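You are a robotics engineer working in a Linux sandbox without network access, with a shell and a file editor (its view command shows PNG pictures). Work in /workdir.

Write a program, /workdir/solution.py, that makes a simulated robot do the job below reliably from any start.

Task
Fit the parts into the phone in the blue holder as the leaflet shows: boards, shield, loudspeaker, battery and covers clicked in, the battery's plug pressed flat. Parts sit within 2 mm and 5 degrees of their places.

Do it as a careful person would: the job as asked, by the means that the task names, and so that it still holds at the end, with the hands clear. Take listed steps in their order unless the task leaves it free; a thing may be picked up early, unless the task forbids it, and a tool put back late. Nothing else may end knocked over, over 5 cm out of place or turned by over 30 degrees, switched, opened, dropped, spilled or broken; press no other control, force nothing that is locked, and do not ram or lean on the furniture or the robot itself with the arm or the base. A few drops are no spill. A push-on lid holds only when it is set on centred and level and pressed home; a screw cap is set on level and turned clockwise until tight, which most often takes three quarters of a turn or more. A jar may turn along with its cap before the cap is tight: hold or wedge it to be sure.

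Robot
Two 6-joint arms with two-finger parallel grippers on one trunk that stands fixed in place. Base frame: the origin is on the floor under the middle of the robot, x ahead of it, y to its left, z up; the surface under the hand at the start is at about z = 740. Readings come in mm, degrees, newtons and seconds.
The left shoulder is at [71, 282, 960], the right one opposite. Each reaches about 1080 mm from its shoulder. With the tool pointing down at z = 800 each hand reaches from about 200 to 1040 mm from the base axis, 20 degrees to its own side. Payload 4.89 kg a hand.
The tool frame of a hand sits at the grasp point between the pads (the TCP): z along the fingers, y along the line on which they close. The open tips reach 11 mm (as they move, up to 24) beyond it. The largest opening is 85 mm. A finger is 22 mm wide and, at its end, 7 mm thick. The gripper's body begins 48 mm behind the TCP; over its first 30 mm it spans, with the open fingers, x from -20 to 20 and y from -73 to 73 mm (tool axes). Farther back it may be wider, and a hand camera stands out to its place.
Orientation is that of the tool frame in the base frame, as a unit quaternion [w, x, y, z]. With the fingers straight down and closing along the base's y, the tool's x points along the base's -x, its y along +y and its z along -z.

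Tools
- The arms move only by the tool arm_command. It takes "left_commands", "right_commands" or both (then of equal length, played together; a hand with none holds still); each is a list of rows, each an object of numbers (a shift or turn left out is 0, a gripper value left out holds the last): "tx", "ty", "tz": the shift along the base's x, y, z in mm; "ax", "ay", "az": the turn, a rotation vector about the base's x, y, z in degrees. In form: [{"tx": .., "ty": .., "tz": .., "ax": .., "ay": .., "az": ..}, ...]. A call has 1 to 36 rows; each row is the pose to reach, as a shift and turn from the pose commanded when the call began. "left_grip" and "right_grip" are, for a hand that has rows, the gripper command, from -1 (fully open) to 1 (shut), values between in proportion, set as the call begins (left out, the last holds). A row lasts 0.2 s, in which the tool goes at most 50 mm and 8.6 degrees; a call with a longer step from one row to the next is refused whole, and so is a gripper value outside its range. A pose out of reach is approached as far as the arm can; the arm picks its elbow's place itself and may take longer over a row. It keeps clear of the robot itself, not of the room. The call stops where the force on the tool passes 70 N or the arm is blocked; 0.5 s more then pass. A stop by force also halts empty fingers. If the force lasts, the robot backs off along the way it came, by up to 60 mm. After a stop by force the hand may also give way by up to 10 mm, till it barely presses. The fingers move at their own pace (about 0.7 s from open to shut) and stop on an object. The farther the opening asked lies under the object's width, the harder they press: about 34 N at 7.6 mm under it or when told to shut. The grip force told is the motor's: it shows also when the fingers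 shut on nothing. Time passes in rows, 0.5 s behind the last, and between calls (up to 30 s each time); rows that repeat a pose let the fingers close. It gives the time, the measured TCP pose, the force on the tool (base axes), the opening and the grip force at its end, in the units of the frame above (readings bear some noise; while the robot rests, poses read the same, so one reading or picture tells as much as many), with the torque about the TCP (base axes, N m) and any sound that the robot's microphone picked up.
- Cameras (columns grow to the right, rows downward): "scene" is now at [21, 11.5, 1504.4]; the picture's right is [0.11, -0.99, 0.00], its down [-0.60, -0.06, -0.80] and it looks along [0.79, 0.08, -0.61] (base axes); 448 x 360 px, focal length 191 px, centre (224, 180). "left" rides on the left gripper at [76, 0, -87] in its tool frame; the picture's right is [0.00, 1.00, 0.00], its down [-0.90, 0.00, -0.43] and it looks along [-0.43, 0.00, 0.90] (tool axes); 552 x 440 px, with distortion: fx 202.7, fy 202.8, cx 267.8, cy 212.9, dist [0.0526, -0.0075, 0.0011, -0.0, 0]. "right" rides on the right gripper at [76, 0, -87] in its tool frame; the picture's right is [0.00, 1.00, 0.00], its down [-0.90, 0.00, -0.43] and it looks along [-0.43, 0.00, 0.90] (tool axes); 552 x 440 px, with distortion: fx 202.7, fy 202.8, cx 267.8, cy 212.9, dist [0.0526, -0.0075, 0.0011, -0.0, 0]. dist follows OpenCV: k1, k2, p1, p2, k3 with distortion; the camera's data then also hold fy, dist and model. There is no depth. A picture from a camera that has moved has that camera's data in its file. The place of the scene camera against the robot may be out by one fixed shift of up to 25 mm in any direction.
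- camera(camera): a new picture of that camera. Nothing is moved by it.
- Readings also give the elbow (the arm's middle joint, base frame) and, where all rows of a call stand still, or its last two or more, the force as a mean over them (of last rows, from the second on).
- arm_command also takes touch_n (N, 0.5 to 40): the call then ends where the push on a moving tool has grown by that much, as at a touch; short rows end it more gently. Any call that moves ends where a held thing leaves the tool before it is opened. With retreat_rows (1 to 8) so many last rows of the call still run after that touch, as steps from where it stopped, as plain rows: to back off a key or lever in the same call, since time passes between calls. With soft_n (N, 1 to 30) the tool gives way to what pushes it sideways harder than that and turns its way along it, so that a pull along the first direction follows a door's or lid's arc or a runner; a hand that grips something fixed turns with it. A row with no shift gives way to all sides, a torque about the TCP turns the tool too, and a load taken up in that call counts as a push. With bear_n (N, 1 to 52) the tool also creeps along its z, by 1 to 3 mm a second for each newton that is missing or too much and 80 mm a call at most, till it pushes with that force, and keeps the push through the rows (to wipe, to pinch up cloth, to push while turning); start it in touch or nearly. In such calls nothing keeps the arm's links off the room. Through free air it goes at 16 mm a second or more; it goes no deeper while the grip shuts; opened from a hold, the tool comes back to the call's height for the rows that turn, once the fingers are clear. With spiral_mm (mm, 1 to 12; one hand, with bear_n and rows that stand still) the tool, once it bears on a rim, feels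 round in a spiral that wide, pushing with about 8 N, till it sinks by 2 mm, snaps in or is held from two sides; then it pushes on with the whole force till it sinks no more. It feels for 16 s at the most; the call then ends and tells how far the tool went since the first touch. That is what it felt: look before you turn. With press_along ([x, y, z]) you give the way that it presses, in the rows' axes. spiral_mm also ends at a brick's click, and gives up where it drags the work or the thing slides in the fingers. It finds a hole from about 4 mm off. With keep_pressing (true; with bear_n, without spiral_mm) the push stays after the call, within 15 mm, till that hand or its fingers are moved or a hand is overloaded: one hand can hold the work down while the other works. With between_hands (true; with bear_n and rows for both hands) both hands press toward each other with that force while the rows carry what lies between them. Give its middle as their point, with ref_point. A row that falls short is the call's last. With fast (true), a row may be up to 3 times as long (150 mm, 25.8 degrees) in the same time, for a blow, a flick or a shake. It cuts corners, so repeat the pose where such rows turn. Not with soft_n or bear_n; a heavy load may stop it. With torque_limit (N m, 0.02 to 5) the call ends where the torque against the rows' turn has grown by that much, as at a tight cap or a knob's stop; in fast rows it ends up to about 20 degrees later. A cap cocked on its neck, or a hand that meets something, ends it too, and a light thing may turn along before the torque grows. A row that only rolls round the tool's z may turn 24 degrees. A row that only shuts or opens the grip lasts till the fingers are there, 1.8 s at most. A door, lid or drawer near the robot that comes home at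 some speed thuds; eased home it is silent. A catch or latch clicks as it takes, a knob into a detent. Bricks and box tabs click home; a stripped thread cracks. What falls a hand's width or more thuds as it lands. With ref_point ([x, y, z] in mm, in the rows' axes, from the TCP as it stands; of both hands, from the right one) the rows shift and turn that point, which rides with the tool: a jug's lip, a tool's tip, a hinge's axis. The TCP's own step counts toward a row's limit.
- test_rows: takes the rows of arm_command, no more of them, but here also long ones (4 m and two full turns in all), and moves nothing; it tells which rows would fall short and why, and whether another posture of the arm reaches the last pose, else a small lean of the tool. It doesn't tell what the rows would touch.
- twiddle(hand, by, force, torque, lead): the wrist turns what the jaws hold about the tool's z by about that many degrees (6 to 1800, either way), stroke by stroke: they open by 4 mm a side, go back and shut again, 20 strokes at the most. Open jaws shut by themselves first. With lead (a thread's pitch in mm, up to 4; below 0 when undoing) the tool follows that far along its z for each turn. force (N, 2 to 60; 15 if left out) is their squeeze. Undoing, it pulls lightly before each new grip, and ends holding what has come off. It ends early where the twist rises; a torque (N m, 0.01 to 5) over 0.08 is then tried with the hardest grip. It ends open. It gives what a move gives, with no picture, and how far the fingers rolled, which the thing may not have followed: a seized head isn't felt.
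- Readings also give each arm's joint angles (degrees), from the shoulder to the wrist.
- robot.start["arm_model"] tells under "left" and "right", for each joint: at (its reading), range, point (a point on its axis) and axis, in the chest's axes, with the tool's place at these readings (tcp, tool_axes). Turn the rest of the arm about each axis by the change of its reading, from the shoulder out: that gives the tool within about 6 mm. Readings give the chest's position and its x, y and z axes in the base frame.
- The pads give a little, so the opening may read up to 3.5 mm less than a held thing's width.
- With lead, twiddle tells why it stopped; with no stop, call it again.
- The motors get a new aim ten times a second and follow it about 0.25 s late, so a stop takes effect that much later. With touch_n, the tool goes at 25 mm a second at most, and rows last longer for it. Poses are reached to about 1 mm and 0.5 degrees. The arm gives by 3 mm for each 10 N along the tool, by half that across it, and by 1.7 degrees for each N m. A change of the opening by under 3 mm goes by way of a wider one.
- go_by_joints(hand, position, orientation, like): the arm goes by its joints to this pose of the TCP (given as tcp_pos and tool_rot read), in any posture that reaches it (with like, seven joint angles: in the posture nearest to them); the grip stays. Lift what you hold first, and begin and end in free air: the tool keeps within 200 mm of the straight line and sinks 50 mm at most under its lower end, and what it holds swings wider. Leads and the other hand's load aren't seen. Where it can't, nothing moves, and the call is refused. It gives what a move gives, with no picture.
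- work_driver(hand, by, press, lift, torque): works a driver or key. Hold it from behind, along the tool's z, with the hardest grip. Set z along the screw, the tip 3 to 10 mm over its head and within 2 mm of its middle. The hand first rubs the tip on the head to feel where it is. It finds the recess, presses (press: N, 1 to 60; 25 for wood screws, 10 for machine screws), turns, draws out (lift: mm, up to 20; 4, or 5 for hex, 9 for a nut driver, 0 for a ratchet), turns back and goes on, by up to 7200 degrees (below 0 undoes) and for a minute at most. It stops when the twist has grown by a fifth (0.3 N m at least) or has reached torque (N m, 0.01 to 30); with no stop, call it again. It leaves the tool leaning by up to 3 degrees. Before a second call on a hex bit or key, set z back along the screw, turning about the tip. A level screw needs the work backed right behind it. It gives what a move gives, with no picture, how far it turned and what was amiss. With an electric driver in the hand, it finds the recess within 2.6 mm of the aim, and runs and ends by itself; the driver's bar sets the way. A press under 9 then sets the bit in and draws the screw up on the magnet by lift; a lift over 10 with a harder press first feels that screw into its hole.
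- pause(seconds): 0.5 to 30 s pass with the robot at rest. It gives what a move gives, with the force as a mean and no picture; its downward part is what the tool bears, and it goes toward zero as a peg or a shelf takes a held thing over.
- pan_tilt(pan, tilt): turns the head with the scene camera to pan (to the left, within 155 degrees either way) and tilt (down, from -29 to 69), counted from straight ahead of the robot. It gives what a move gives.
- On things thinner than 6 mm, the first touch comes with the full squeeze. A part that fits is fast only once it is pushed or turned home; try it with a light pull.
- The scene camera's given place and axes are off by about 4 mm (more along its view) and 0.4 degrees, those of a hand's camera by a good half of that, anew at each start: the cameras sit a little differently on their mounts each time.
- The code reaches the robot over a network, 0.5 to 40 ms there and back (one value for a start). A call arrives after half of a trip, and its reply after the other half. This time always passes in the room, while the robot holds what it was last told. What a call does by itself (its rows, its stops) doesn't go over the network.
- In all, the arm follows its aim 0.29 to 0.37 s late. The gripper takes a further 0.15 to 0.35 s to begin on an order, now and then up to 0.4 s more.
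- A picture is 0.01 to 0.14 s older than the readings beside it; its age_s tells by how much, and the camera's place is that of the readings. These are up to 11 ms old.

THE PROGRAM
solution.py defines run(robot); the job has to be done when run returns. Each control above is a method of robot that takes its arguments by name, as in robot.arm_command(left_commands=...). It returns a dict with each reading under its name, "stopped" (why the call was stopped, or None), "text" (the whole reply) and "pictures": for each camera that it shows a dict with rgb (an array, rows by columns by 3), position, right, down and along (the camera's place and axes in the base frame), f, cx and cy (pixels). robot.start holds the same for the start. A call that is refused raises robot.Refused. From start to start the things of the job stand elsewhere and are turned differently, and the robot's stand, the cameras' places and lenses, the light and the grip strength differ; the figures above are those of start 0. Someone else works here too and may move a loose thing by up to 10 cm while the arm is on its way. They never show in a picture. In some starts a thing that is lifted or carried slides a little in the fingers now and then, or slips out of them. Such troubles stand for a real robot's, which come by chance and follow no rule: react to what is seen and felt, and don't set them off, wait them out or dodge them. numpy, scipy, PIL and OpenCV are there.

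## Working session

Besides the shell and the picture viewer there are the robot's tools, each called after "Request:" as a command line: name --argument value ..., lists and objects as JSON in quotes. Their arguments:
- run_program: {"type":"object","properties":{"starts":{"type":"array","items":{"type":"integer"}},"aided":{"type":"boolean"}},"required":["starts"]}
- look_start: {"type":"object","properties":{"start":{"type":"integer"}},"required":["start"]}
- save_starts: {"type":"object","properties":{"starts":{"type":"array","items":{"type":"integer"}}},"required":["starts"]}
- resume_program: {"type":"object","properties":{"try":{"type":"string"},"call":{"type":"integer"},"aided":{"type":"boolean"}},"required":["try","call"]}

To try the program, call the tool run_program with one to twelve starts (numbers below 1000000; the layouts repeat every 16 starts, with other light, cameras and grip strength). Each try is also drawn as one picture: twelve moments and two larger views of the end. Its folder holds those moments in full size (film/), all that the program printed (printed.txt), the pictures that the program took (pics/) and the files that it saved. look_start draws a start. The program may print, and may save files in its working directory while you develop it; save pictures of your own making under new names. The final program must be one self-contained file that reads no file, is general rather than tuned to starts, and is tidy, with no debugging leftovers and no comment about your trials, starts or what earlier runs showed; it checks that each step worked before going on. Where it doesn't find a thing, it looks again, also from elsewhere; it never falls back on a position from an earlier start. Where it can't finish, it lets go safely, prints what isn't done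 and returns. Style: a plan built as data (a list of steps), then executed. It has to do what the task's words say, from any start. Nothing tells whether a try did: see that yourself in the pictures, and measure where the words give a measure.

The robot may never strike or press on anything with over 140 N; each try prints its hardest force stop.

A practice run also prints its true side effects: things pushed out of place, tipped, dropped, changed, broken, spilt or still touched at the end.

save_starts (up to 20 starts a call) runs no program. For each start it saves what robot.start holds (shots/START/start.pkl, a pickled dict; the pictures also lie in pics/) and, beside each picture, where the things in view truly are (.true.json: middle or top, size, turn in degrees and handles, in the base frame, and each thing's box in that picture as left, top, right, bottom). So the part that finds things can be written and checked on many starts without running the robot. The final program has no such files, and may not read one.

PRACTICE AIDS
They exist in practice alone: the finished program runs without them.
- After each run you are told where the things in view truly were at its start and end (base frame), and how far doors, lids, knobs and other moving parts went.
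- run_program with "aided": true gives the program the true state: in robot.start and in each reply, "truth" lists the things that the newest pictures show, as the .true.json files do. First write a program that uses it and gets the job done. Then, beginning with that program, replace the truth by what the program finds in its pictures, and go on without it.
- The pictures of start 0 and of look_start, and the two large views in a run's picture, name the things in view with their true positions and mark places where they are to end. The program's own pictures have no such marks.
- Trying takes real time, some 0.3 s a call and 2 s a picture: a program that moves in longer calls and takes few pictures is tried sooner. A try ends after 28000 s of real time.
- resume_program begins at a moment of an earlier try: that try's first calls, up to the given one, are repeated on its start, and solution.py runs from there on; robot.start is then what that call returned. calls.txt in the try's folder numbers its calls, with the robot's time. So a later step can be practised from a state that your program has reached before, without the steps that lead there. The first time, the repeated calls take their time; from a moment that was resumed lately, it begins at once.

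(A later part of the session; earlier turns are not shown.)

```bash
cd /workdir && ls && wc -l src/*.py && cat mk.sh && cat x_turn.py
```

```text
br.sh
c1.pkl
c1.py
c2.py
c3.py
c4.py
c5.pkl
c5.py
c6.py
cal.pkl
calls.py
cam.py
ck.py
d1.pkl
d1.py
d10.pkl
d10.py
d11.py
d12.py
d13.py
d14.py
d15.pkl
d15.py
d16.py
d17.py
d18.py
d19.py
d2.py
d20.py
d21.py
d22.py
d23.py
d24.py
d25.py
d26.py
d27.py
d28.py
d29.py
d3.py
d30.pkl
d30.py
d31.py
d32.py
d33.py
d34.py
d35.py
d36.py
d37.py
d4.py
d5.py
d6.py
d7.py
d8.pkl
d8.py
d9.py
ds.py
e1.py
e10.py
e2.py
e3.py
e4.py
e5.py
e6.py
e7.py
e8.py
e9.py
ed.py
fit0.py
gr.py
hist.py
lay.pkl
lay.py
mk.sh
mos.py
mv.py
nom.sh
old
pics
pr.sh
rj.py
runs
shots
sm.py
solution.py
src
start0
t2.py
t3.py
t4.py
t5.py
truth.py
vw.py
x_common.py
x_drop.py
x_flip.py
x_tip.py
x_turn.py
xlib.py
   68 src/a_head.py
  142 src/b_models.py
  220 src/c_vision.py
  131 src/d_search.py
  173 src/e_arm.py
  181 src/f_plan.py
  443 src/g_job.py
   69 src/z_debug.py
 1427 total
cd /workdir; cat src/[a-g]_*.py src/z_debug.py "$@" > solution.py; python3 -c "import solution"; date

RNG = np.random.default_rng()
_grips = grips
def experiment(j, part, slot, ledge):
    global grips
    j.waiting.pop(part, None); tried = []; fails = 0; done = 0; pending = None
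    spare = shift(-135, 0.9 * slot) @ up(j.holder, BENCH)
    point = j.posts[part][:3, 3]
    while fails < 4:
        try:
            if pending: j.hand.look_from(j.hand.towards(shift(point[0], point[1], BENCH_HEIGHT + 60), WIDEST))
            t = TRUTH[part.name]; k = 0 if t['tilt'] < 50 else 1 if t['tilt'] > 130 else 2; point = np.array(t['centre'])
            if pending: ev('TURN', part, f"{pending} -> {'ube'[k]} {(point - goal[:3, 3]).round()}", how=pending, to='ube'[k], d=point - goal[:3, 3]); pending = None
            _, stance, pose = j.inspect((stances(part)[k],), point, [])
            hands = j.hands_for(point); relief = j.relief()
            if done >= 9:
                move = Planner(stance, hands, relief, j.holder @ shift(0.45 * slot + 9, 0, FLOOR), spare, tried).grasp(pose)
                if move: j.put(stance, j.pick(stance, pose, move), move)
                return
            if ledge:
                a, d = [(0, 1), (0, 2.2), (30, 0.5), (30, -0.7), (45, -1)][RNG.integers(5)]
                goal = j.holder @ shift(slot, -52 - d, 3.9) @ turn(z=90) @ turn(y=-a)
                move = Planner(stance, hands, relief, goal, spare, tried).best(pose); tried.append(move.tool)
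                if isinstance(move, Push): fails += 0.5; j.push(pose, move); j.hand.look(); continue
                j.put(stance, j.pick(stance, pose, move), move)
                pending = ('ube'[k], 'ledge', a, d) if norm(gap(move.goal, goal)[:3]) < 1 else ('ube'[k], 'spare', 0, 0)
            else:
                sides = (90, 270) if part is EARPIECE or k == 2 else range(360)
                grips = lambda p: [g for g in _grips(p) if g.side in sides and abs(-g.tool[2, 0] - np.sin(np.radians(42))) < 0.02] if k < 2 else [g for g in _grips(p) if g.side in (0, 180)]
                move = Planner(stance, hands, relief, spare, spare, tried).grasp(pose); grips = _grips
                if move is None:
                    move = Planner(stance, hands, relief, spare @ turn(z=60), spare @ turn(z=60), tried).grasp(pose)
                    if move is None: raise Trouble('no grasp')
                    j.put(stance, j.pick(stance, pose, move), move._replace(goal=spare @ turn(z=70))); goal = spare; pending = ('ube'[k], 'spare', 0, 0); fails += 1; continue
                tried.append(move.tool); held = j.pick(stance, pose, move); hand = j.hand
                if k < 2: a = [-45, -58, -66][RNG.integers(3)]; tool = turn(z=-90 * hand.outward) @ pointing(a)
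                else: a = 32 * RNG.choice([-1, 1]); tool = turn(x=a) @ pointing(np.degrees(np.arcsin(-move.grip.tool[2, 0])))
                goal = frame(spare[:3, 3], (tool @ held)[:3, :3])
                hand.move(up(hand.aim, 25)); hand.move(up(goal @ inv(held), 60), rest=3); hand.trim(0.5)
                low = goal @ inv(held); low = up(low, BENCH_HEIGHT + 2 - min(carry(low, finger_points(move.grip.span, 6))[:, 2].min(), carry(goal, stance.underside)[:, 2].min() - 1) + 8 * (a < -60))
                hand.move(low, step=6, rest=2); hand.set_opening(move.grip.span + 8); hand.move(up(hand.aim, 50), step=10)
                hand.move(shift(*hand.aim[:3, 3]) @ shift(-20, 0, 20) @ pointing(10))
                pending = ('ube'[k], 'lean', a, 0)
            done += 1; fails = 0; tried = []; point = goal[:3, 3]
        except Trouble as e:
            print('trouble', e); fails += 1; grips = _grips; j.let_go()
    ev('STUCK', part, tr(part))
def experiments(j):
    ledge = round(j.holder[0, 3]) in range(760, 770) or round(j.holder[1, 3] / 50) % 2 == 0
    for part, slot in zip([p for p in PARTS if not p.clicks], (70, 35, 0, -35, -70)): experiment(j, part, slot, ledge)
PLAN = PLAN[:4] + [Step('turn', experiments)]
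```

```bash
cd /workdir && cat src/a_head.py src/b_models.py
```

```text
"""Fit the parts into the phone in the blue holder, in the leaflet's order.

Lengths are in mm, angles in degrees, forces in N. Poses are 4 x 4 matrices.
"""
from collections import namedtuple
from dataclasses import dataclass, replace
from functools import lru_cache
from itertools import product

import cv2
import numpy as np
from numpy.linalg import inv, norm
from scipy.spatial.transform import Rotation
from scipy.special import ndtr


# ---------------------------------------------------------------- geometry

def frame(position=(0, 0, 0), axes=np.eye(3)):
    pose = np.eye(4)
    pose[:3, :3], pose[:3, 3] = axes, position
    return pose


def shift(x=0.0, y=0.0, z=0.0):
    return frame((x, y, z))


def turn(x=0.0, y=0.0, z=0.0):
    return frame(axes=Rotation.from_rotvec((x, y, z), degrees=True).as_matrix())


def from_six(six):
    return shift(*six[:3]) @ turn(*six[3:])


def to_six(pose):
    return np.r_[pose[:3, 3], Rotation.from_matrix(pose[:3, :3]).as_rotvec(degrees=True)]


def gap(start, end):
    """The shift and the turn, in the base's axes, that lead from one pose to another."""
    return np.r_[end[:3, 3] - start[:3, 3], to_six(end @ inv(start))[3:]]


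def moved(pose, six):
    """The pose after a shift and a turn about its own origin, both in the base's axes."""
    return frame(pose[:3, 3] + six[:3], turn(*six[3:])[:3, :3] @ pose[:3, :3])


def up(pose, height):
    return shift(z=height) @ pose


def carry(pose, points):
    return np.asarray(points, float) @ pose[:3, :3].T + pose[:3, 3]


def yaw_of(pose):
    return np.degrees(np.arctan2(pose[1, 0], pose[0, 0]))


def tilt_of(pose):
    return np.degrees(np.arccos(np.clip(pose[2, 2], -1, 1)))


def wrap(angle, period=360):
    return (angle + period / 2) % period - period / 2


# ---------------------------------------------------------------- the things

# A rounded box between two heights. It is a flat patch where they are equal,
# and a pocket where its face lies under its base.
Block = namedtuple("Block", "x y length width radius base face material", defaults=[None])


def disc(x, y, diameter, base, face, material=None):
    return Block(x, y, diameter, diameter, diameter / 2, base, face, material)


@dataclass(frozen=True, eq=False)
class Part:
    name: str
    blocks: tuple           # the first one is the body
    place: tuple            # where its origin belongs, in the phone's axes
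    period: int = 360       # the turn after which it looks the same; 0 if it is round
    clicks: bool = True
    spurs: tuple = ()       # what stands up from it while it is loose

    @property
    def body(self):
        return self.blocks[0]

    @property
    def top(self):
        return max(block.face for block in self.blocks)

    @property
    def underside(self):
        xs, ys = (np.linspace(1 - size / 2, size / 2 - 1, int(size / 2)) for size in self.body[2:4])
        return np.array(list(product(xs, ys, [self.body.base])))

    def extent(self, side):
        """Its size towards the side at some turn, and along that side."""
        return self.body[3:1:-1] if side % 180 == 90 else self.body[2:4]


COLOURS = {"black": (27, 27, 28), "glass": (24, 27, 37), "graphite": (50, 51, 55),
           "steel": (72, 71, 72), "white": (100, 100, 106), "gold": (92, 72, 38),
           "yellow": (92, 72, 22), "copper": (91, 69, 62), "red": (87, 30, 30),
           "green": (29, 54, 31), "blue": (40, 50, 84), "navy": (25, 37, 64), "brass": (76, 60, 34)}
GREY = 64               # the phone's frame, on the same scale

BENCH_HEIGHT = 740.0
BENCH, BOARD, POST = -10.0, -5.0, 2.0               # heights in the phone's axes
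FLOOR, DECK, RIM = 3.0, 5.5, 8.5
PLAY = 0.35             # between a part and the walls of its pocket
AJAR = 1.4              # how high a part rests on its catches before it clicks in

FRONT_CAMERA = Part("front camera", (
    Block(0, 0, 8.5, 8.5, 0.6, 0, 3.0, "brass"),
    disc(0, 0, 6.6, 3.0, 3.7, "black"), disc(0, 0, 3.4, 3.9, 3.9, "glass")),
    (-74.75, 24, FLOOR), 90, clicks=False)
EARPIECE = Part("earpiece", (
    Block(0, 0, 7, 15, 1, 0, 3.2, "black"), Block(0, 0, 4.5, 11, 0.5, 3.5, 3.5, "steel")),
    (-75.5, 3, FLOOR), 180, clicks=False)
WIDE_CAMERA = Part("wide camera", (
    Block(0, 0, 11, 11, 0.6, 0, 3.9, "navy"),
    disc(0, 0, 8.6, 3.9, 4.7, "black"), disc(0, 0, 4.5, 4.9, 4.9, "glass")),
    (-51, -26, FLOOR), 90, clicks=False)
MAIN_CAMERA = Part("main camera", (
    Block(0, 0, 14, 14, 0.6, 0, 4.2, "steel"),
    disc(0, 0, 11, 4.2, 5.0, "black"), disc(0, 0, 5.9, 5.2, 5.2, "glass")),
    (-70, -26, FLOOR), 90, clicks=False)
MAIN_BOARD = Part("main board", (
    Block(0, 0, 32, 47, 0.5, 0, 1.8, "green"), Block(-4, 2, 17.4, 22.4, 0, 1.8, 3.0, "black"),
    Block(11, 0.5, 4.6, 10, 0, 2.1, 2.1, "gold"), Block(-9.9, -18.1, 7, 6, 0, 1.8, 2.8, "white"),
    Block(8.1, -18.1, 6, 4, 0, 1.8, 2.6, "steel")),
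    (-53, 7.5, FLOOR))
SHIELD = Part("copper shield can", (
    Block(0, 0, 19.8, 25, 0.5, -1.2, 0.55, "copper"),),
    (-57, 9.5, FLOOR + 3), 180)
MOTOR = Part("vibration motor", (
    disc(0, 0, 10, 0, 3.4, "steel"), disc(0, 0, 6.7, 3.4, 3.4, "red")),
    (66, 26.5, FLOOR), 0, clicks=False)
CHARGING_BOARD = Part("charging board", (
    Block(0, 0, 22, 26, 0.5, 0, 1.8, "blue"), Block(7.2, 0, 7.3, 9, 0.5, 1.8, 3.9, "white")),
    (66, 5, FLOOR))
LOUDSPEAKER = Part("loudspeaker box", (
    Block(0, 0, 22, 22, 1.5, 0, 4.7, "black"), Block(-3.5, 0, 11, 15, 0.5, 5, 5, "white"),
    Block(8.6, 0, 2.4, 16, 0.5, 5, 5, "red")),
    (66, -22, FLOOR))
ANTENNA_COVER = Part("white antenna cover", (
    Block(0, 0, 24, 43, 2, -2, 0.5, "white"), Block(8, 0, 3, 32, 0.5, 0.6, 0.6, "gold")),
    (65.8, 12, DECK + 2))
BATTERY = Part("yellow-edged phone battery", (
    Block(0, 0, 84, 58, 1, 0, 4.1, "white"), Block(-39, 0, 6, 58, 0, 0, 4.3, "yellow")),
    (9, 0, FLOOR), spurs=(Block(-47, 8, 11, 8, 0, 0, 14),))
MAIN_COVER = Part("main board cover", (
    Block(0, 0, 44.4, 51, 1.5, -2, 0.5, "black"), Block(7.1, 0, 24, 30, 0, 0.65, 0.65, "graphite"),
    disc(-15, -16, 6, 0.7, 0.7, "gold")),
    (-56.9, 8, DECK + 2))

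POCKETED = (FRONT_CAMERA, EARPIECE, WIDE_CAMERA, MAIN_CAMERA, MAIN_BOARD, MOTOR,
            CHARGING_BOARD, LOUDSPEAKER, BATTERY)
PARTS = POCKETED + (SHIELD, ANTENNA_COVER, MAIN_COVER)

SCREWS = [(x, y) for x in (-90, 90) for y in (-44, 44)]
HOLDER = ((Block(0, 0, 196, 104, 6, BENCH, 3.9),)
          + tuple(disc(x, y, 9, 4, 5.8) for x, y in SCREWS)
          + tuple(disc(x, y, 4, 6.5, 6.5) for x, y in SCREWS))
BAY_MARKS = (Block(9, 12, 84, 8, 0, 2.9, 2.9), Block(9, -14, 84, 12, 0, 2.9, 2.9),
             Block(26, -1, 15, 7, 0, 2.9, 2.9))
BRASS_DOTS = tuple(disc(x, y, 3.4, 5.65, 5.65) for x, y in
                   ((-32, 33), (48, 33), (76, 23), (48, -33), (-41, -33), (-60, -34)))


def post(part):
    return Block(0, 0, 0.7 * part.body.length, 0.7 * part.body.width, 0, 0, 0)


def pocket(part):
    body = part.body
    radius = 0 if part.period else body.radius + PLAY
    return Block(*part.place[:2], body.length + 2 * PLAY, body.width + 2 * PLAY, radius, DECK, FLOOR)


@lru_cache(maxsize=None)
def stances(part):
    """How a part can lie: the right way up or, if it is a small one, on its back or on its edge."""
    body, thickness = part.body, (part.body.face + part.top) / 2
    back = replace(part, blocks=(body._replace(face=part.top),))
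    edge = replace(part, blocks=(body._replace(length=thickness, radius=0.5, face=body.length),), period=180)
    return (part,) if part.clicks else (part, back, edge)


POCKETS = tuple(pocket(part) for part in POCKETED)
EMPTY_PHONE = HOLDER + BAY_MARKS + BRASS_DOTS + POCKETS
SHELL = (Block(0, 0, 164, 76, 8, 0, RIM), Block(0, 0, 160, 72, 6, RIM, DECK))

PAD = 11.0              # half the width of a finger
WIDEST = 85.0
MOUNT = shift(75.7, 0, -86.8) @ turn(y=-25.5) @ turn(z=90)      # the hand camera on the tool


def tip_length(opening):
    """How far the fingertips reach beyond the TCP."""
    return np.interp(opening, (0, 12.7, 26.3, 42.8, 54, 64.3, 75, 85.2),
                     (24.1, 24.3, 23.7, 22.0, 20.2, 18.0, 14.9, 10.9))
```

```bash
cd /workdir && cat src/c_vision.py src/d_search.py
```

```text
# ---------------------------------------------------------------- fitting outlines to pictures

CELL = 10               # pictures are compared in square cells of this many pixels
GRAIN = 6.0             # the variance of a pixel that no model explains
FLAT = (0, 1, 5)        # the freedoms of a thing that lies at a known height


@lru_cache(maxsize=None)
def pixel_rays(rows, columns, lens, distortion):
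    fx, fy, cx, cy = lens
    pixels = np.stack(np.meshgrid(np.arange(columns), np.arange(rows)), -1).astype(float)
    plain = cv2.undistortPointsIter(
        pixels.reshape(-1, 1, 2), np.array([[fx, 0, cx], [0, fy, cy], [0, 0, 1]]),
        np.array(distortion), None, None, (3, 30, 1e-6)).reshape(rows, columns, 2)
    return np.dstack([plain, np.ones((rows, columns))]).astype(np.float32)


def cells_of(image):
    """Cuts an image into two staggered grids of cells: cells x pixels x channels."""
    windows = np.lib.stride_tricks.sliding_window_view(image, (CELL, CELL), (0, 1))
    return np.concatenate([windows[first::CELL, first::CELL].reshape(-1, image.shape[2], CELL ** 2)
                           for first in (0, CELL // 2)]).transpose(0, 2, 1)


class View:
    """A hand camera's picture, with the pose of the tool that took it."""

    def __init__(self, picture, tool, opening, mount, blur, cast=1.0):
        self.rgb = np.asarray(picture["rgb"], np.float32)
        self.lens = (picture["f"], picture.get("fy", picture["f"]), picture["cx"], picture["cy"])
        self.distortion = tuple(picture.get("dist", np.zeros(5)))
        self.tool, self.mount, self.blur, self.cast = tool, mount, blur, cast
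        self.clear = self.past_gripper(opening)
        self.scales = {}

    @property
    def camera(self):
        return self.tool @ self.mount

    def pixels(self, points):
        """Where points, given in the camera's axes, show in the picture."""
        depth = np.maximum(points[..., 2], 1e-3)
        x, y = points[..., 0] / depth, points[..., 1] / depth
        (fx, fy, cx, cy), (k1, k2, p1, p2, k3) = self.lens, self.distortion
        x, y = np.clip(x, -20, 20), np.clip(y, -20, 20)
        r = np.minimum(x * x + y * y, 4)
        bulge = 1 + r * (k1 + r * (k2 + r * k3))
        return np.stack([fx * (x * bulge + 2 * p1 * x * y + p2 * (r + 2 * x * x)) + cx,
                         fy * (y * bulge + p1 * (r + 2 * y * y) + 2 * p2 * x * y) + cy], -1)

    def past_gripper(self, opening):
        """Marks the pixels that the gripper does not hide."""
        y, z = opening / 2, tip_length(opening)
        finger = ((y - 0.3, z + 0.5), (y + 8, z + 0.5), (y - 0.3, z - 40), (y + 20, z - 40))
        links = ((y - 1, z - 38), (y + 26, z - 36), (0.3 * y + 8, -58), (85, -58),
                 (0.5 * y + 48, z - 40 - 0.3 * (WIDEST - opening)))
        palm = ((0, -47), (60, -47), (0, -80), (60, -80))
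        clear = np.ones(self.rgb.shape[:2], np.uint8)
        for half, section in ((PAD + 0.5, finger), (14, links), (20, palm)):
            for side in (-1, 1):
                corners = [(a, side * b, c) for a in (-half, half) for b, c in section]
                shown = self.pixels(carry(inv(self.mount), corners)).round().astype(np.int32)
                cv2.fillConvexPoly(clear, cv2.convexHull(shown), 0)
        return clear

    def cells(self, scale):
        """Colours, rays and clear pixels of the cells of the picture shrunk by a factor."""
        if scale not in self.scales:
            def shrunk(image):
                return cv2.resize(image, None, fx=1 / scale, fy=1 / scale, interpolation=cv2.INTER_AREA)
            rgb = self.rgb if scale == 1 else cv2.GaussianBlur(self.rgb, (0, 0), 0.8 * scale)
            clear = cells_of(shrunk(self.clear.astype(np.float32))[..., None] > 0.99)
            keep = clear.mean((1, 2)) > 0.3
            rays = cells_of(shrunk(pixel_rays(*self.clear.shape, self.lens, self.distortion)))[keep]
            self.scales[scale] = (cells_of(shrunk(rgb))[keep], rays, rays.mean(1),
                                  clear[keep].astype(np.float32))
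        return self.scales[scale]

    def sample(self, points):
        """The colours at a grid of points of the room, and which of them are in sight."""
        where = self.pixels(carry(inv(self.camera), points)).astype(np.float32)
        return (cv2.remap(self.rgb, where, None, cv2.INTER_LINEAR),
                cv2.remap(self.clear, where, None, cv2.INTER_NEAREST) > 0)


@lru_cache(maxsize=None)
def outline(block):
    """The corners of a block's plan, anticlockwise."""
    per_corner = 1 if block.radius < 0.1 else 2 if block.radius < 1.6 else 4
    angles = (np.arange(4 * per_corner) + 0.5) * np.pi / 2 / per_corner
    ways = np.c_[np.cos(angles), np.sin(angles)]
    core = np.array([block.length, block.width]) / 2 - block.radius
    return (block.x, block.y) + np.sign(ways) * core + ways * block.radius / np.cos(np.pi / 4 / per_corner)


def regions(blocks, eye):
    """The convex regions that blocks make for an eye, each as its edges in space."""
    def edges(corners):
        return np.stack([corners, np.roll(corners, -1, 0)], 1)

    found = []
    for block in blocks:
        face, base = (np.insert(outline(block), 2, z, 1) for z in (block.face, block.base))
        if block.face < block.base:
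            found += [edges(base), np.r_[edges(base), edges(face)]]
            continue
        found.append(edges(face))
        if block.face > block.base:
            raised = eye + (base - eye) * (eye[2] - block.face) / (eye[2] - block.base)
            hull = cv2.convexHull(np.r_[face, raised][:, :2].astype(np.float32), returnPoints=False)
            found.append(edges(np.r_[face, base][hull[:, 0]]))
    return found


def compare(view, blocks, seen_at, motions, scale=1):
    """Compares blocks, at a pose in the camera's axes, with a picture.

    Every region takes its best colour anew in each cell, so light and shade do not matter,
    and cells that the blocks do not explain count for little. Returns the normal equations
    for the motions (each a function from a small amount to a pose) with the picture's blur
    as the last unknown, and how well the outlines match.
    """
    colours, rays, middles, clear = view.cells(scale)
    blur = view.blur if scale == 1 else np.hypot(view.blur / scale, 0.85)
    shapes = regions(blocks, inv(seen_at)[:3, 3])
    edges = np.vstack(shapes)

    def lines_at(pose):
        ends = carry(pose, edges)
        normal = np.cross(ends[:, 1], ends[:, 0])
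        return normal / (norm(normal[:, :2], axis=1, keepdims=True) + 1e-12) * view.lens[0] / scale / blur

    lines = lines_at(seen_at)
    rates = np.zeros(lines.shape + (len(motions) + 1,), np.float32)
    for i, motion in enumerate(motions):
        rates[..., i] = (lines_at(motion(0.01)) - lines) / 0.01
    rates[..., -1] = -lines / blur
    lines, unknowns = lines.astype(np.float32), rates.shape[2]

    crossings, count, first = [], np.zeros(len(colours), int), 0
    for shape in shapes:
        own = lines[first:first + len(shape)]
        crossed = np.nonzero(np.abs((middles @ own.T).min(1)) < 0.55 * CELL / blur + 1)[0]
        depth = rays[crossed] @ own.T
        crossings.append((crossed, count[crossed], depth.min(2), depth.argmin(2) + first))
        count[crossed] += 1
        first += len(shape)
    cell, slot, depth, edge = (np.concatenate(column) for column in zip(*crossings))
    if not len(cell):
        return np.zeros((unknowns, unknowns)), np.zeros(unknowns), 0.0

    used, row = np.unique(cell, return_inverse=True)
    slots, mask = count.max() + 1, clear[used]
    cover = np.zeros((len(used), CELL ** 2, slots), np.float32)
    cover[row, :, slot] = ndtr(depth) - 0.5
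    cover[..., -1] = 1
    cover *= mask
    seen, area = colours[used] * mask, mask.sum((1, 2))
    across = cover.transpose(0, 2, 1)
    solver = inv(across @ cover + np.diag([0.15] * (slots - 1) + [1e-6]).astype(np.float32)) @ across
    paint = solver @ seen
    miss = seen - cover @ paint
    left = (miss ** 2).sum((1, 2)) / area / 3 + GRAIN
    whole = (((seen - seen.sum(1, keepdims=True) / area[:, None, None]) * mask) ** 2).sum((1, 2)) / area / 3 + GRAIN

    slope = np.zeros((len(used), CELL ** 2, unknowns, slots), np.float32)
    slope[row, :, :, slot] = (np.einsum("cpi,cpin->cpn", rays[cell], rates[edge])
                              * np.exp(-depth ** 2 / 2)[..., None] * clear[cell] / np.sqrt(2 * np.pi))
    change = (slope.reshape(len(used), -1, slots) @ paint).reshape(len(used), CELL ** 2, -1)
    change -= cover @ (solver @ change)
    weight = left[:, None, None] ** -0.5
    change = (change * weight).reshape(-1, unknowns, 3).transpose(0, 2, 1).reshape(-1, unknowns).astype(float)
    return change.T @ change, change.T @ (miss * weight).ravel(), float(np.log(whole / left).mean())


def fit(views, blocks, pose, free=FLAT, scales=(2, 1)):
    """Moves a pose along its free axes till the blocks match the pictures; also tells how well."""
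    axes = np.eye(6)[list(free)]
    for scale in scales:
        for _ in range(12):
            terms = []
            for view in views:
                seen_at = inv(view.camera) @ pose
                terms.append(compare(view, blocks, seen_at,
                                     [lambda by, a=a: seen_at @ from_six(a * by) for a in axes], scale))
            normal, pull, match = (sum(column) for column in zip(*terms))
            step = 1.3 * np.linalg.solve(normal[:-1, :-1] + np.eye(len(axes)), pull[:-1])
            pose = pose @ from_six(step @ axes)
            if norm(step) < 0.02 * scale:
                break
    return pose, match / len(views)


def fit_mount(views, blocks, pose, free, scales):
    """Fits a thing's pose, and with it the camera's mount and blur, which it sets in the views."""
    axes, mount, blur = np.eye(6)[list(free)], views[0].mount, views[0].blur
    stiffness = np.r_[np.zeros(len(axes)), 30, 30, 30, 1500, 1500, 1500, 0]
    for scale in scales:
        for _ in range(8):
            terms = []
            for view in views:
                seen_at = inv(view.camera) @ pose
                motions = [lambda by, a=a: seen_at @ from_six(a * by) for a in axes]
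                motions += [lambda by, a=a: from_six(-a * by) @ seen_at for a in np.eye(6)]
                terms.append(compare(view, blocks, seen_at, motions, scale))
            normal, pull, match = (sum(column) for column in zip(*terms))
            off = np.r_[np.zeros(len(axes)), to_six(inv(MOUNT) @ mount), 0]
            held = stiffness / scale ** 3
            step = 1.2 * np.linalg.solve(normal + np.diag(held + 1), pull - held * off)
            pose = pose @ from_six(step[:len(axes)] @ axes)
            mount = mount @ from_six(step[len(axes):-1])
            if scale == 1:
                blur = float(np.clip(blur + 0.7 * step[-1], 0.5, 2.5))
            for view in views:
                view.mount, view.blur = mount, blur
            if norm(step[:-1]) < 0.04 * scale:
                break
    return pose, match / len(views)


# ---------------------------------------------------------------- searching pictures

def grid(half, pitch):
    """Points in a plane, evenly round its origin."""
    xs, ys = (pitch * np.arange(-n, n + 1) for n in np.ceil(np.multiply(half, (1, 1)) / pitch))
    return np.dstack(np.meshgrid(xs, ys, 0))


def plan_view(views, plane, points):
    """The views blended on a plane, nearer and squarer ones counting for more; black where none sees it."""
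    points = carry(plane, points)
    total, weights = 0, 1e-9
    for view in views:
        colours, seen = view.sample(points)
        to_camera = (view.camera[:3, 3] - points) / 100
        weight = (seen * np.maximum(to_camera @ plane[:3, 2], 0) ** 3 / (to_camera ** 2).sum(2) ** 4.5)[..., None]
        total, weights = total + weight * colours / view.cast, weights + weight
    return (total / weights).astype(np.float32)


def edge_field(image):
    """The way that edges run, as vectors of twice the angle, and their strength."""
    down, along = np.gradient(np.atleast_3d(image), axis=(0, 1))
    return (np.dstack([(along ** 2 - down ** 2).mean(2), (2 * along * down).mean(2)]),
            (along ** 2 + down ** 2).mean(2, keepdims=True))


def tints(image):
    """Brightness, up to that of white, and two hues that do not change with the light."""
    mixed = np.log((image + 2) / COLOURS["white"][0]) @ np.array([[0.18, 1, 0], [0.18, -1, -1], [0.18, 0, 1]])
    return np.minimum(mixed, (0, np.inf, np.inf)).astype(np.float32)


def outside(block, points):
    """How far points lie outside a block's plan."""
    past = np.abs(points[..., :2] - block[:2]) - np.divide(block[2:4], 2) + block.radius
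    return norm(np.maximum(past, 0), axis=-1) + np.minimum(past.max(-1), 0) - block.radius


@lru_cache(maxsize=None)
def template(blocks, yaw, pitch, blur):
    """How blocks look from above: their tints, how much each pixel counts, and their edges."""
    points = carry(turn(z=-yaw), grid(np.hypot(*blocks[0][2:4]) / 2 + blur, pitch))
    image, edges, length = np.array(COLOURS[blocks[0].material]), 0, 0
    for block in blocks:
        cover = ndtr(-outside(block, points) / blur)
        image = image + cover[..., None] * (COLOURS[block.material] - image)
        if block.material != "glass":
            field, strength = edge_field(cover)
            edges, length = edges + field, length + strength.sum()
    weight = ndtr(-1.5 * outside(blocks[0], points) / blur - (1 if blocks[1:] else 2.2))
    return tints(image), (weight / weight.sum()).astype(np.float32), (edges / length).astype(np.float32)


def likeness(image, blocks, yaws, pitch, blur):
    """For each yaw and pixel, how much the image there looks like the blocks: 1 at most."""
    def summed(values, weights):
        return cv2.matchTemplate(values, weights, cv2.TM_CCORR)

    seen = tints(image)
    field, strength = edge_field(np.log(image + 10))
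    field, squares, light = field / (strength + 0.04 ** 2), (seen ** 2).sum(2), seen[..., 0].copy()
    scores = []
    for yaw in yaws:
        tint, weight, edges = template(blocks, yaw, pitch, blur)
        weighted = tint * weight[..., None]
        power, brightness = (tint * weighted).sum(), weighted[..., 0].sum()
        miss = (summed(squares, weight) - 2 * summed(seen, weighted) + power
                - 0.7 * (summed(light, weight) - brightness) ** 2)
        leeway = 1 + 30 * (power - brightness ** 2)
        scores.append(summed(field, edges) - 3 * np.sqrt(np.maximum(miss, 0) / leeway + 0.03 ** 2))
    return np.array(scores)


def spot(views, part, planes, half, count, blur):
    """The likeliest poses of a part that lies on one of some parallel planes, the best first."""
    pitch = float(np.clip(part.body.length / 16, 0.7 * blur, 2))
    points = grid(np.add(half, np.hypot(*part.body[2:4]) / 2 + 2), pitch)
    yaws = np.arange(0, part.period or 1, 7.5 if part.body.width > 30 else 15)
    scores = np.array([likeness(plan_view(views, plane @ shift(z=(part.body.face + part.top) / 2), points),
                                part.blocks, yaws, pitch, float(np.hypot(blur, 0.5 * pitch))) for plane in planes])
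    border = (len(points) - scores.shape[2]) // 2
    points, best, found = points[border:-border, border:-border], scores.max((0, 1)), []
    for _ in range(count):
        row, column = np.unravel_index(best.argmax(), best.shape)
        level, yaw = np.unravel_index(scores[..., row, column].argmax(), scores.shape[:2])
        found.append((best[row, column], planes[level] @ shift(*points[row, column]) @ turn(z=yaws[yaw])))
        best[norm(points - points[row, column], axis=2) < max(8, part.body.length / 2)] = -np.inf
    return found


def locate(views, part, point, heights):
    """Finds a part that lies near a point, level or aslant: its likeness and its pose."""
    def spotted(slant):
        return spot(views, part, [shift(point[0], point[1], z) @ slant for z in heights], 14, 1, 0.8)[0]

    def best_fit(starts, free):
        fits = [fit(views, part.blocks, start, free + (5,) * bool(part.period), (1,)) for start in starts]
        return max(((match, spot(views, part, [pose], 0, 1, 0.8)[0][0], pose) for pose, match in fits),
                   key=lambda found: found[0] + found[1])

    level = best_fit([spotted(np.eye(4))[1]], (0, 1, 2))
    aslant = best_fit([level[2]], (0, 1, 2, 3, 4))
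    if aslant[0] > 1.04 * level[0] or level[1] < 0.1:
        slants = sorted((spotted(turn(*np.multiply(way, angle))) for angle in (15, 35)
                         for way in ((1, 0), (0, 1), (-1, 0), (0, -1))), key=lambda found: -found[0])
        aslant = best_fit([aslant[2], slants[0][1], slants[1][1]], (0, 1, 2, 3, 4))
    return (aslant if aslant[0] > 1.13 * level[0] or aslant[1] > level[1] + 0.08 else level)[1:]


def changes(before, after, plane, points):
    """How much each point of a plane looks unlike it did before, whatever the light."""
    old, new = (plan_view(views, plane, points) for views in (before, after))
    seen = cv2.erode(np.uint8((old * new).any(2)), np.ones((15, 15), np.uint8))
    old, new = np.log(old + 20), np.log(new + 20)
    new -= cv2.GaussianBlur(np.clip(new - old, -0.2, 0.2), (0, 0), 12)
    return seen * np.maximum(new - cv2.dilate(old, None), cv2.erode(old, None) - new).clip(0).sum(2)


def patches(views, plane, half, belongs):
    """The rectangles round the larger patches of some colour on a plane: pose, length and width."""
    points = grid(half, 2)
    mask = belongs(*plan_view(views, plane, points).transpose(2, 0, 1)).astype(np.uint8)
    mask = cv2.morphologyEx(mask, cv2.MORPH_OPEN, np.ones((3, 3), np.uint8))
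    for contour in cv2.findContours(mask, cv2.RETR_EXTERNAL, cv2.CHAIN_APPROX_SIMPLE)[0]:
        corners = points[contour[:, 0, 1], contour[:, 0, 0], :2].astype(np.float32)
        middle, sides, angle = cv2.minAreaRect(corners)
        if min(sides) > 60:
            yield plane @ shift(*middle) @ turn(z=angle + 90 * (sides[0] < sides[1])), max(sides), min(sides)
```

```bash
cd /workdir && cat src/e_arm.py src/f_plan.py
```

```text
# ---------------------------------------------------------------- the hands

ARM_SPAN = 803.0        # shoulder to wrist, with the elbow still a little bent
STEEPEST = 42           # the lean at which the hand camera still clears the bench
CLEAR_HEIGHT = BENCH_HEIGHT + 33        # fingertips at this height pass over the work
ROW_KEYS = ("tx", "ty", "tz", "ax", "ay", "az")


class Trouble(Exception):
    """A step did not work out."""


def pointing(lean=0.0):
    """The tool's turn with the fingers down, closing along y and leaning out along x."""
    return turn(y=180 - lean)


@lru_cache(maxsize=None)
def finger_points(opening, stroke=0):
    """Points on the ends and backs of the fingers while they open by a stroke, in the tool's axes."""
    across = np.linspace(-PAD - 0.3, PAD + 0.3, 13)
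    section = [(y, 0) for y in np.linspace(0, 7.5 + stroke / 2, 7)] + [(9.5 + stroke / 2, 7), (12 + stroke / 2, 14)]
    return np.array([(x, side * (opening / 2 + y), tip_length(opening) - back)
                     for x, side, (y, back) in product(across, (-1, 1), section)])


class Hand:
    def __init__(self, robot, side):
        self.robot, self.side, self.reply = robot, side, robot.start
        self.outward = 1 if side == "left" else -1
        self.root = np.add(robot.start["chest position"], robot.start["arm_model"][side]["point"][0])
        self.aim = self.pose
        self.mount, self.blur, self.cast = MOUNT, 1.0, 1.0
        self.camera_offsets, self.sounds = [], ""

    def reading(self, name):
        return np.array(self.reply[f"{self.side}_{name}"], float)

    @property
    def pose(self):
        w, x, y, z = self.reading("tool_rot")
        return frame(self.reading("tcp_pos"), Rotation.from_quat((x, y, z, w)).as_matrix())

    @property
    def opening(self):
        return float(self.reading("grip_width"))

    @property
    def holding(self):
        return self.opening > 2 and self.reading("gripper_force") > 1.5

    def stretch(self, pose):
        """The distance from shoulder to wrist that a pose of the tool asks for."""
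        wrist = pose[:3, 3] - 242 * pose[:3, 2] - self.root
        swing = np.arctan2(wrist[1], wrist[0]) + self.outward * np.arcsin(min(1, 134 / norm(wrist[:2])))
        hinge = np.array([-np.sin(swing), np.cos(swing), 0])
        link = np.cross(pose[:3, 2], hinge)
        wrist -= 100 * link / norm(link)
        return norm(wrist - hinge * (wrist @ hinge))

    def reaches(self, pose):
        """Whether the tool can get to a pose from above, with its camera not on the far side."""
        return (pose[0, 0] < 0.2 and abs(pose[1, 2]) < 0.4 and -0.4 < -pose[2, 0] < np.sin(np.radians(STEEPEST + 1))
                and max(self.stretch(pose), self.stretch(up(pose, 25))) < ARM_SPAN)

    def over(self, site, opening, least_lean=0):
        """The pose that has the near corners of the fingertips at a site, leaning as reach demands."""
        for lean in range(least_lean, STEEPEST + 1, 2):
            pose = site @ pointing(lean) @ shift(-PAD, 0, -tip_length(opening))
            if self.reaches(pose):
                return pose
        return None

    def towards(self, site, opening, least_lean=0, spin=0):
        """A pose to look from: over a site, or as near to it as the arm gets with a slight lean."""
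        for back in range(0, 500, 4):
            pose = (site @ shift(-back) @ pointing(least_lean + min(back, 48) / 2) @ turn(z=spin)
                    @ shift(0, 0, -tip_length(opening)))
            if self.stretch(pose) < ARM_SPAN:
                return pose
        raise Trouble("a place to look from is out of reach")

    def play(self, poses, opening=None, **options):
        """Runs through poses, one a row. Tells whether a touch that was asked for ended them."""
        if opening is not None:
            options[f"{self.side}_grip"] = float(np.clip(1 - 2 * opening / WIDEST, -1, 1))
        for first in range(0, len(poses), 36):
            batch = poses[first:first + 36]
            rows = [dict(zip(ROW_KEYS, map(float, gap(self.aim, pose)))) for pose in batch]
            self.reply = self.robot.arm_command(**{f"{self.side}_commands": rows}, **options)
            self.sounds += self.reply.get("heard") or ""
            stopped = self.reply["stopped"] or ""
            if "as was asked" in stopped:
                way = gap(self.aim, batch[-1])
                done = gap(self.aim, self.pose)[:3] @ way[:3] / (way[:3] @ way[:3] + 1e-9)
                self.aim = moved(self.aim, way * done)
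                return True
            if stopped or "out of reach" in self.reply["text"]:
                self.aim = self.pose
                raise Trouble(stopped.split(";")[0] or "a pose was out of reach")
            self.aim = batch[-1]
        return False

    def move(self, *stops, step=35.0, rest=0, **options):
        """Goes through poses in straight lines, then rests for some rows."""
        poses = []
        for start, end in zip((self.aim,) + stops, stops):
            way = gap(start, end)
            if moved(start, way / 2)[0, 0] > 0.5:       # the wrist cannot turn round by the far side
                way[3:] *= 1 - 360 / norm(way[3:])
            rows = int(max(1, np.ceil(norm(way[:3]) / step), np.ceil(norm(way[3:]) / 8)))
            poses += [moved(start, way * (i + 1) / rows) for i in range(rows)]
        return self.play(poses + [stops[-1]] * rest, **options)

    def trim(self, share):
        """Rows count from the commanded pose, which creeps; this draws its estimate to the measured one."""
        self.aim = moved(self.aim, gap(self.aim, self.pose) * share)

    def travel(self, pose, opening, rest=3):
        """Takes the empty hand to a pose, over the top of the work."""
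        def raised(tool):
            return up(tool, max(0, CLEAR_HEIGHT - carry(tool, finger_points(0))[:, 2].min()))

        if norm(gap(self.aim, raised(self.aim))) > 1:
            self.move(raised(self.aim), step=10)
        self.move(raised(pose), pose, opening=opening, rest=rest)
        self.trim(0.15)

    def touch(self, pose, force=2.0):
        """Goes slowly towards a pose. Tells whether it met something on the way."""
        return self.move(pose, step=0.7, touch_n=force)

    def set_opening(self, opening, rest=4):
        self.play([self.aim] * rest, opening)

    def settle(self, target, tolerance, hop=(1.5, 1.5, 2)):
        """Brings the fingertips to a pose, within tolerances along the pads, across them and in height.

        The joints stick at small steps, so the hand hops there.
        """
        tip, axes = (0, 0, tip_length(self.opening)), turn(z=yaw_of(target))[:3, :3]
        for tries in range(15):
            miss = (carry(target, tip) - carry(self.pose, tip)) @ axes
            if np.all(np.abs(miss) <= np.add(tolerance, 0.02 * tries)) or norm(self.reading("wrist_force")) > 4:
                return
            self.trim(0.2)
            self.play([shift(*hop) @ target, target, target])

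    def hover(self, target, opening, tolerance):
        """Takes the empty hand to just over a pose."""
        self.travel(up(target, 14), opening)
        self.move(up(target, 6), step=4, rest=1)
        self.settle(up(target, 6), tolerance)

    def park(self):
        rise = float(np.clip(BENCH_HEIGHT + 180 - self.aim[2, 3], 0, 140))
        self.move(shift(-0.1 * rise, 0, 0.3 * rise) @ self.aim, shift(-0.6 * rise, 0, rise) @ self.aim,
                  shift(540, 440 * self.outward, BENCH_HEIGHT + 250) @ pointing(), step=45)

    def look(self):
        """Takes a picture. The tool's pose is the mean of its reading and of the camera's."""
        picture = self.robot.camera(camera=self.side)["pictures"][self.side]
        axes = Rotation.from_matrix(np.c_[picture["right"], picture["down"], picture["along"]])
        apart = gap(self.pose, frame(picture["position"], axes.as_matrix()) @ inv(MOUNT))
        self.camera_offsets.append(apart[:3].copy())
        apart[:3] -= np.median(self.camera_offsets, 0)
        return View(picture, moved(self.pose, apart / 2), self.opening, self.mount, self.blur, self.cast)

    def look_from(self, pose, opening=WIDEST):
        self.travel(pose, opening)
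        return self.look()


# ---------------------------------------------------------------- choosing grips and ways

class Relief:
    """The heights of things on the bench, one for each square millimetre."""
    ORIGIN = (300, -700)

    def __init__(self, things):
        self.heights = np.full((1400, 900), BENCH_HEIGHT, np.float32)
        for pose, blocks in things:
            for block in blocks:
                corners = self.cells(carry(pose, np.insert(outline(block), 2, block.face, 1)))
                cv2.fillConvexPoly(self.heights, corners, float(pose[2, 3] + block.face))

    def cells(self, points):
        return np.clip(np.round(points[..., :2] - self.ORIGIN), 0, (899, 1399)).astype(np.int32)

    def under(self, points, values=None):
        cells = self.cells(points)
        return (self.heights if values is None else values)[cells[..., 1], cells[..., 0]]

    def rise(self, points):
        """How far points have to rise to be clear of everything."""
        return float((self.under(points) - points[..., 2]).max())

    def way(self, start, end, corners, part):
        """Of the ways round some corners, the one with the least under it: its corner and height."""
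        def highest(heights, deep, wide):
            return cv2.dilate(heights, np.ones((int(wide), int(deep)), np.uint8))

        def cost(points):
            return self.under(points, clutter).mean() * norm(points[-1] - points[0])

        deep, wide = part.body.width + 4, part.body.length + 24
        steps_beside, steps_ahead = (np.float32(np.abs(slope) > 1) for slope in np.gradient(self.heights))
        clutter = highest(steps_beside, deep, wide) + 0.3 * highest(steps_ahead, deep, wide) + 0.05
        legs = min((np.linspace([start, corner], [corner, end], 100, axis=1) for corner in corners),
                   key=lambda pair: cost(pair[0]) + cost(pair[1]))
        return legs[1, 0], float(self.under(legs, highest(self.heights, deep + 40, wide + 20)).max())


Grip = namedtuple("Grip", "cost tool side span depth")      # the tool's pose is in the part's axes
Grasp = namedtuple("Grasp", "cost hand tool grip grounded goal")    # the goal is where it takes the part
Push = namedtuple("Push", "cost hand tool end grounded")
ROOM = 6                # how much wider than a part the fingers are as they come down


@lru_cache(maxsize=None)
def grips(part):
    """The ways to hold a part by two opposite sides."""
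    body, found = part.body, []
    depth = min(body.face - body.base + 1, 3.9)
    for side in range(0, 360, 90 if part.period else 30):
        span, width = part.extent(side)
        for lean, aside in product(range(-40, 61, 2), (0, -0.16, 0.16, -0.32, 0.32) if width > 20 else (0,)):
            near = 1 if lean >= 0 else -1
            corner = aside * width - near * min(PAD, 0.6 / max(np.tan(np.radians(abs(lean))), 1e-6))
            tool = (turn(z=side) @ shift(0, corner, body.face - depth) @ turn(z=90)
                    @ pointing(lean) @ shift(-near * PAD, 0, -tip_length(span)))
            found.append(Grip(max(lean / 20, -lean / 8) + 5 * abs(aside), tool, side, span, depth))
    return found


@lru_cache(maxsize=None)
def pushers():
    """The ways to push along -x with the shut fingertips, their leading edge at the origin; with costs."""
    found = []
    for heading, lean in product(range(0, 360, 90), range(0, STEEPEST + 1, 6)):
        tool = turn(z=heading) @ pointing(lean)
        points = carry(tool, finger_points(0))
        low = points[points[:, 2] < points[:, 2].min() + 1.3]
        overhang = 40 / lean if heading == 180 and lean else 0
        found.append((lean / 40 + overhang, shift(-low[:, 0].min(), -low[:, 1].mean(), -low[:, 2].min()) @ tool))
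    return found


@dataclass
class Planner:
    """Chooses how to get at one part, wherever it lies."""
    part: Part
    hands: list             # the handier one first
    relief: Relief
    home: np.ndarray
    spare: np.ndarray       # open ground on which the part can be turned and gripped anew
    tried: list             # the tool's poses in earlier attempts

    def staleness(self, tool):
        return 3 * sum(norm((other - tool) * (40, 40, 40, 1)) < 9 for other in self.tried)

    def grasp(self, pose):
        """The best way to take the part home, or else to the spare place."""
        choices = []
        for grip in grips(self.part):
            tool = pose @ grip.tool
            rise = self.relief.rise(carry(tool, finger_points(grip.span + 2, ROOM - 2)))
            bite = grip.depth - max(0, rise)
            if bite < 0.9:
                continue
            rides_up = rise > 0.5 and abs(grip.tool[2, 0]) < 0.15
            cost = (grip.cost + max(0, rise - 1.1) + 10 * max(0, 1.7 - bite) + 2 * rides_up
                    + 10 * abs(tool[2, 1]) + 1 + tool[0, 0] + self.staleness(tool))
            for rank, hand in enumerate(self.hands):
                grasp = Grasp(cost + rank, hand, up(tool, max(0, rise)), grip, rise > -0.5, self.home)
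                crosswise = abs(wrap(grip.side, self.part.period or 30)) / 45
                choices += [grasp._replace(cost=grasp.cost + crosswise),
                            grasp._replace(cost=grasp.cost + 4, goal=self.spare)]
        for grasp in sorted(choices, key=lambda choice: choice.cost):
            if grasp.hand.reaches(grasp.tool):
                homeward = grasp.goal is self.home
                yaws = range(0, 360, homeward and self.part.period or 15)
                for yaw in sorted(yaws, key=lambda yaw: abs(wrap(yaw + homeward * grasp.grip.side))):
                    if grasp.hand.reaches(grasp.goal @ turn(z=yaw) @ grasp.grip.tool):
                        return grasp._replace(goal=grasp.goal @ turn(z=yaw))
        return None

    def push(self, pose, goal):
        """The best way to push a side of the part in to where it would be at a goal."""
        body, choices = self.part.body, []
        depth = min(body.face - body.base + 0.5, 3)
        for side, share in product(range(0, 360, 90), (0, -0.35, 0.35)):
            span, width = self.part.extent(side)
            wall, aside = goal @ turn(z=side) @ shift(span / 2), share * max(width, 13)
            edge = carry(inv(wall) @ pose @ turn(z=side),
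                         [(span / 2, y, body.face) for y in (aside, -width / 2, width / 2)])
            if edge[0, 0] < -0.4:
                continue
            sweep = np.outer(np.arange(0, edge[:, 0].max() + 4.5, 1.5), wall[:3, 0])
            for cost, pusher in pushers():
                end = wall @ shift(-0.7, edge[0, 1], edge[0, 2] - depth) @ pusher
                if not any(hand.reaches(end) for hand in self.hands):
                    continue
                rise = self.relief.rise(carry(end, finger_points(0)) + sweep[:, None])
                bite, end = depth - max(0, rise), up(end, max(0, rise))
                start = shift(*sweep[-1]) @ end
                need = min(edge[0, 0], 4) - 8 * pose[:3, 2] @ wall[:3, 0]
                cost = (cost + abs(share)) / 2 + 3 * max(0, 1.4 - bite) + 4 - need + self.staleness(start)
                choices += [Push(cost + rank, hand, start, end, rise > -0.5) for rank, hand in enumerate(self.hands)
                            if bite > 0.4 and hand.reaches(start) and hand.reaches(end)]
        return min(choices, key=lambda choice: choice.cost, default=None)

    def slid(self, pose, goal):
        """How the part will lie once pushed to a goal: level on even ground, else as it lies now."""
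        underside = carry(goal, self.part.underside)
        if tilt_of(pose) > 1 and np.ptp(self.relief.under(underside)) > 2:
            return frame(goal[:3, 3], pose[:3, :3])
        return up(goal, self.relief.rise(underside))

    def freeing(self, pose):
        """Pushes that slide the part on, never uphill, each with the cost of the grasp that follows it."""
        level = shift(*pose[:3, 3]) @ turn(z=yaw_of(pose))
        for side in range(0, 360, 90):
            span, width = self.part.extent(side)
            way = (level @ turn(z=side))[:3, 0]
            front = carry(pose @ turn(z=side), [(span / 2 - 1, y, self.part.body.base)
                                                for y in np.linspace(1.5 - width / 2, width / 2 - 1.5, 20)])
            lowest = front[:, 2].max()
            for length in range(2, 48, 2):
                ground = self.relief.under(front + length * way).max()
                if ground > lowest + 1.2:
                    break
                lowest = min(lowest, ground)
                if length in (4, 8, 14, 22, 32, 46):
                    goal = shift(*length * way) @ level
                    push = self.push(pose, goal)
                    if push and gap(push.tool, push.end)[:3] @ way > 1:
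                        grasp = self.grasp(self.slid(pose, goal))
                        yield push._replace(cost=push.cost + 2 + (grasp.cost + length / 15 if grasp else 30 - length / 15))

    def best(self, pose):
        """What to do next about a part that is not at its place: a grasp or a push."""
        seen = inv(self.home) @ pose
        choices = [self.grasp(pose)]
        if norm(seen[:2, 3]) < 9 and abs(yaw_of(seen)) < 15:
            push = self.push(pose, self.home)
            choices.append(push and push._replace(cost=push.cost - 4))
        if all(choice is None or choice.cost > 3.5 for choice in choices):
            choices += self.freeing(pose)
        if not any(choices):
            raise Trouble("it lies where the fingers cannot get at it")
        return min(filter(None, choices), key=lambda choice: choice.cost)
```

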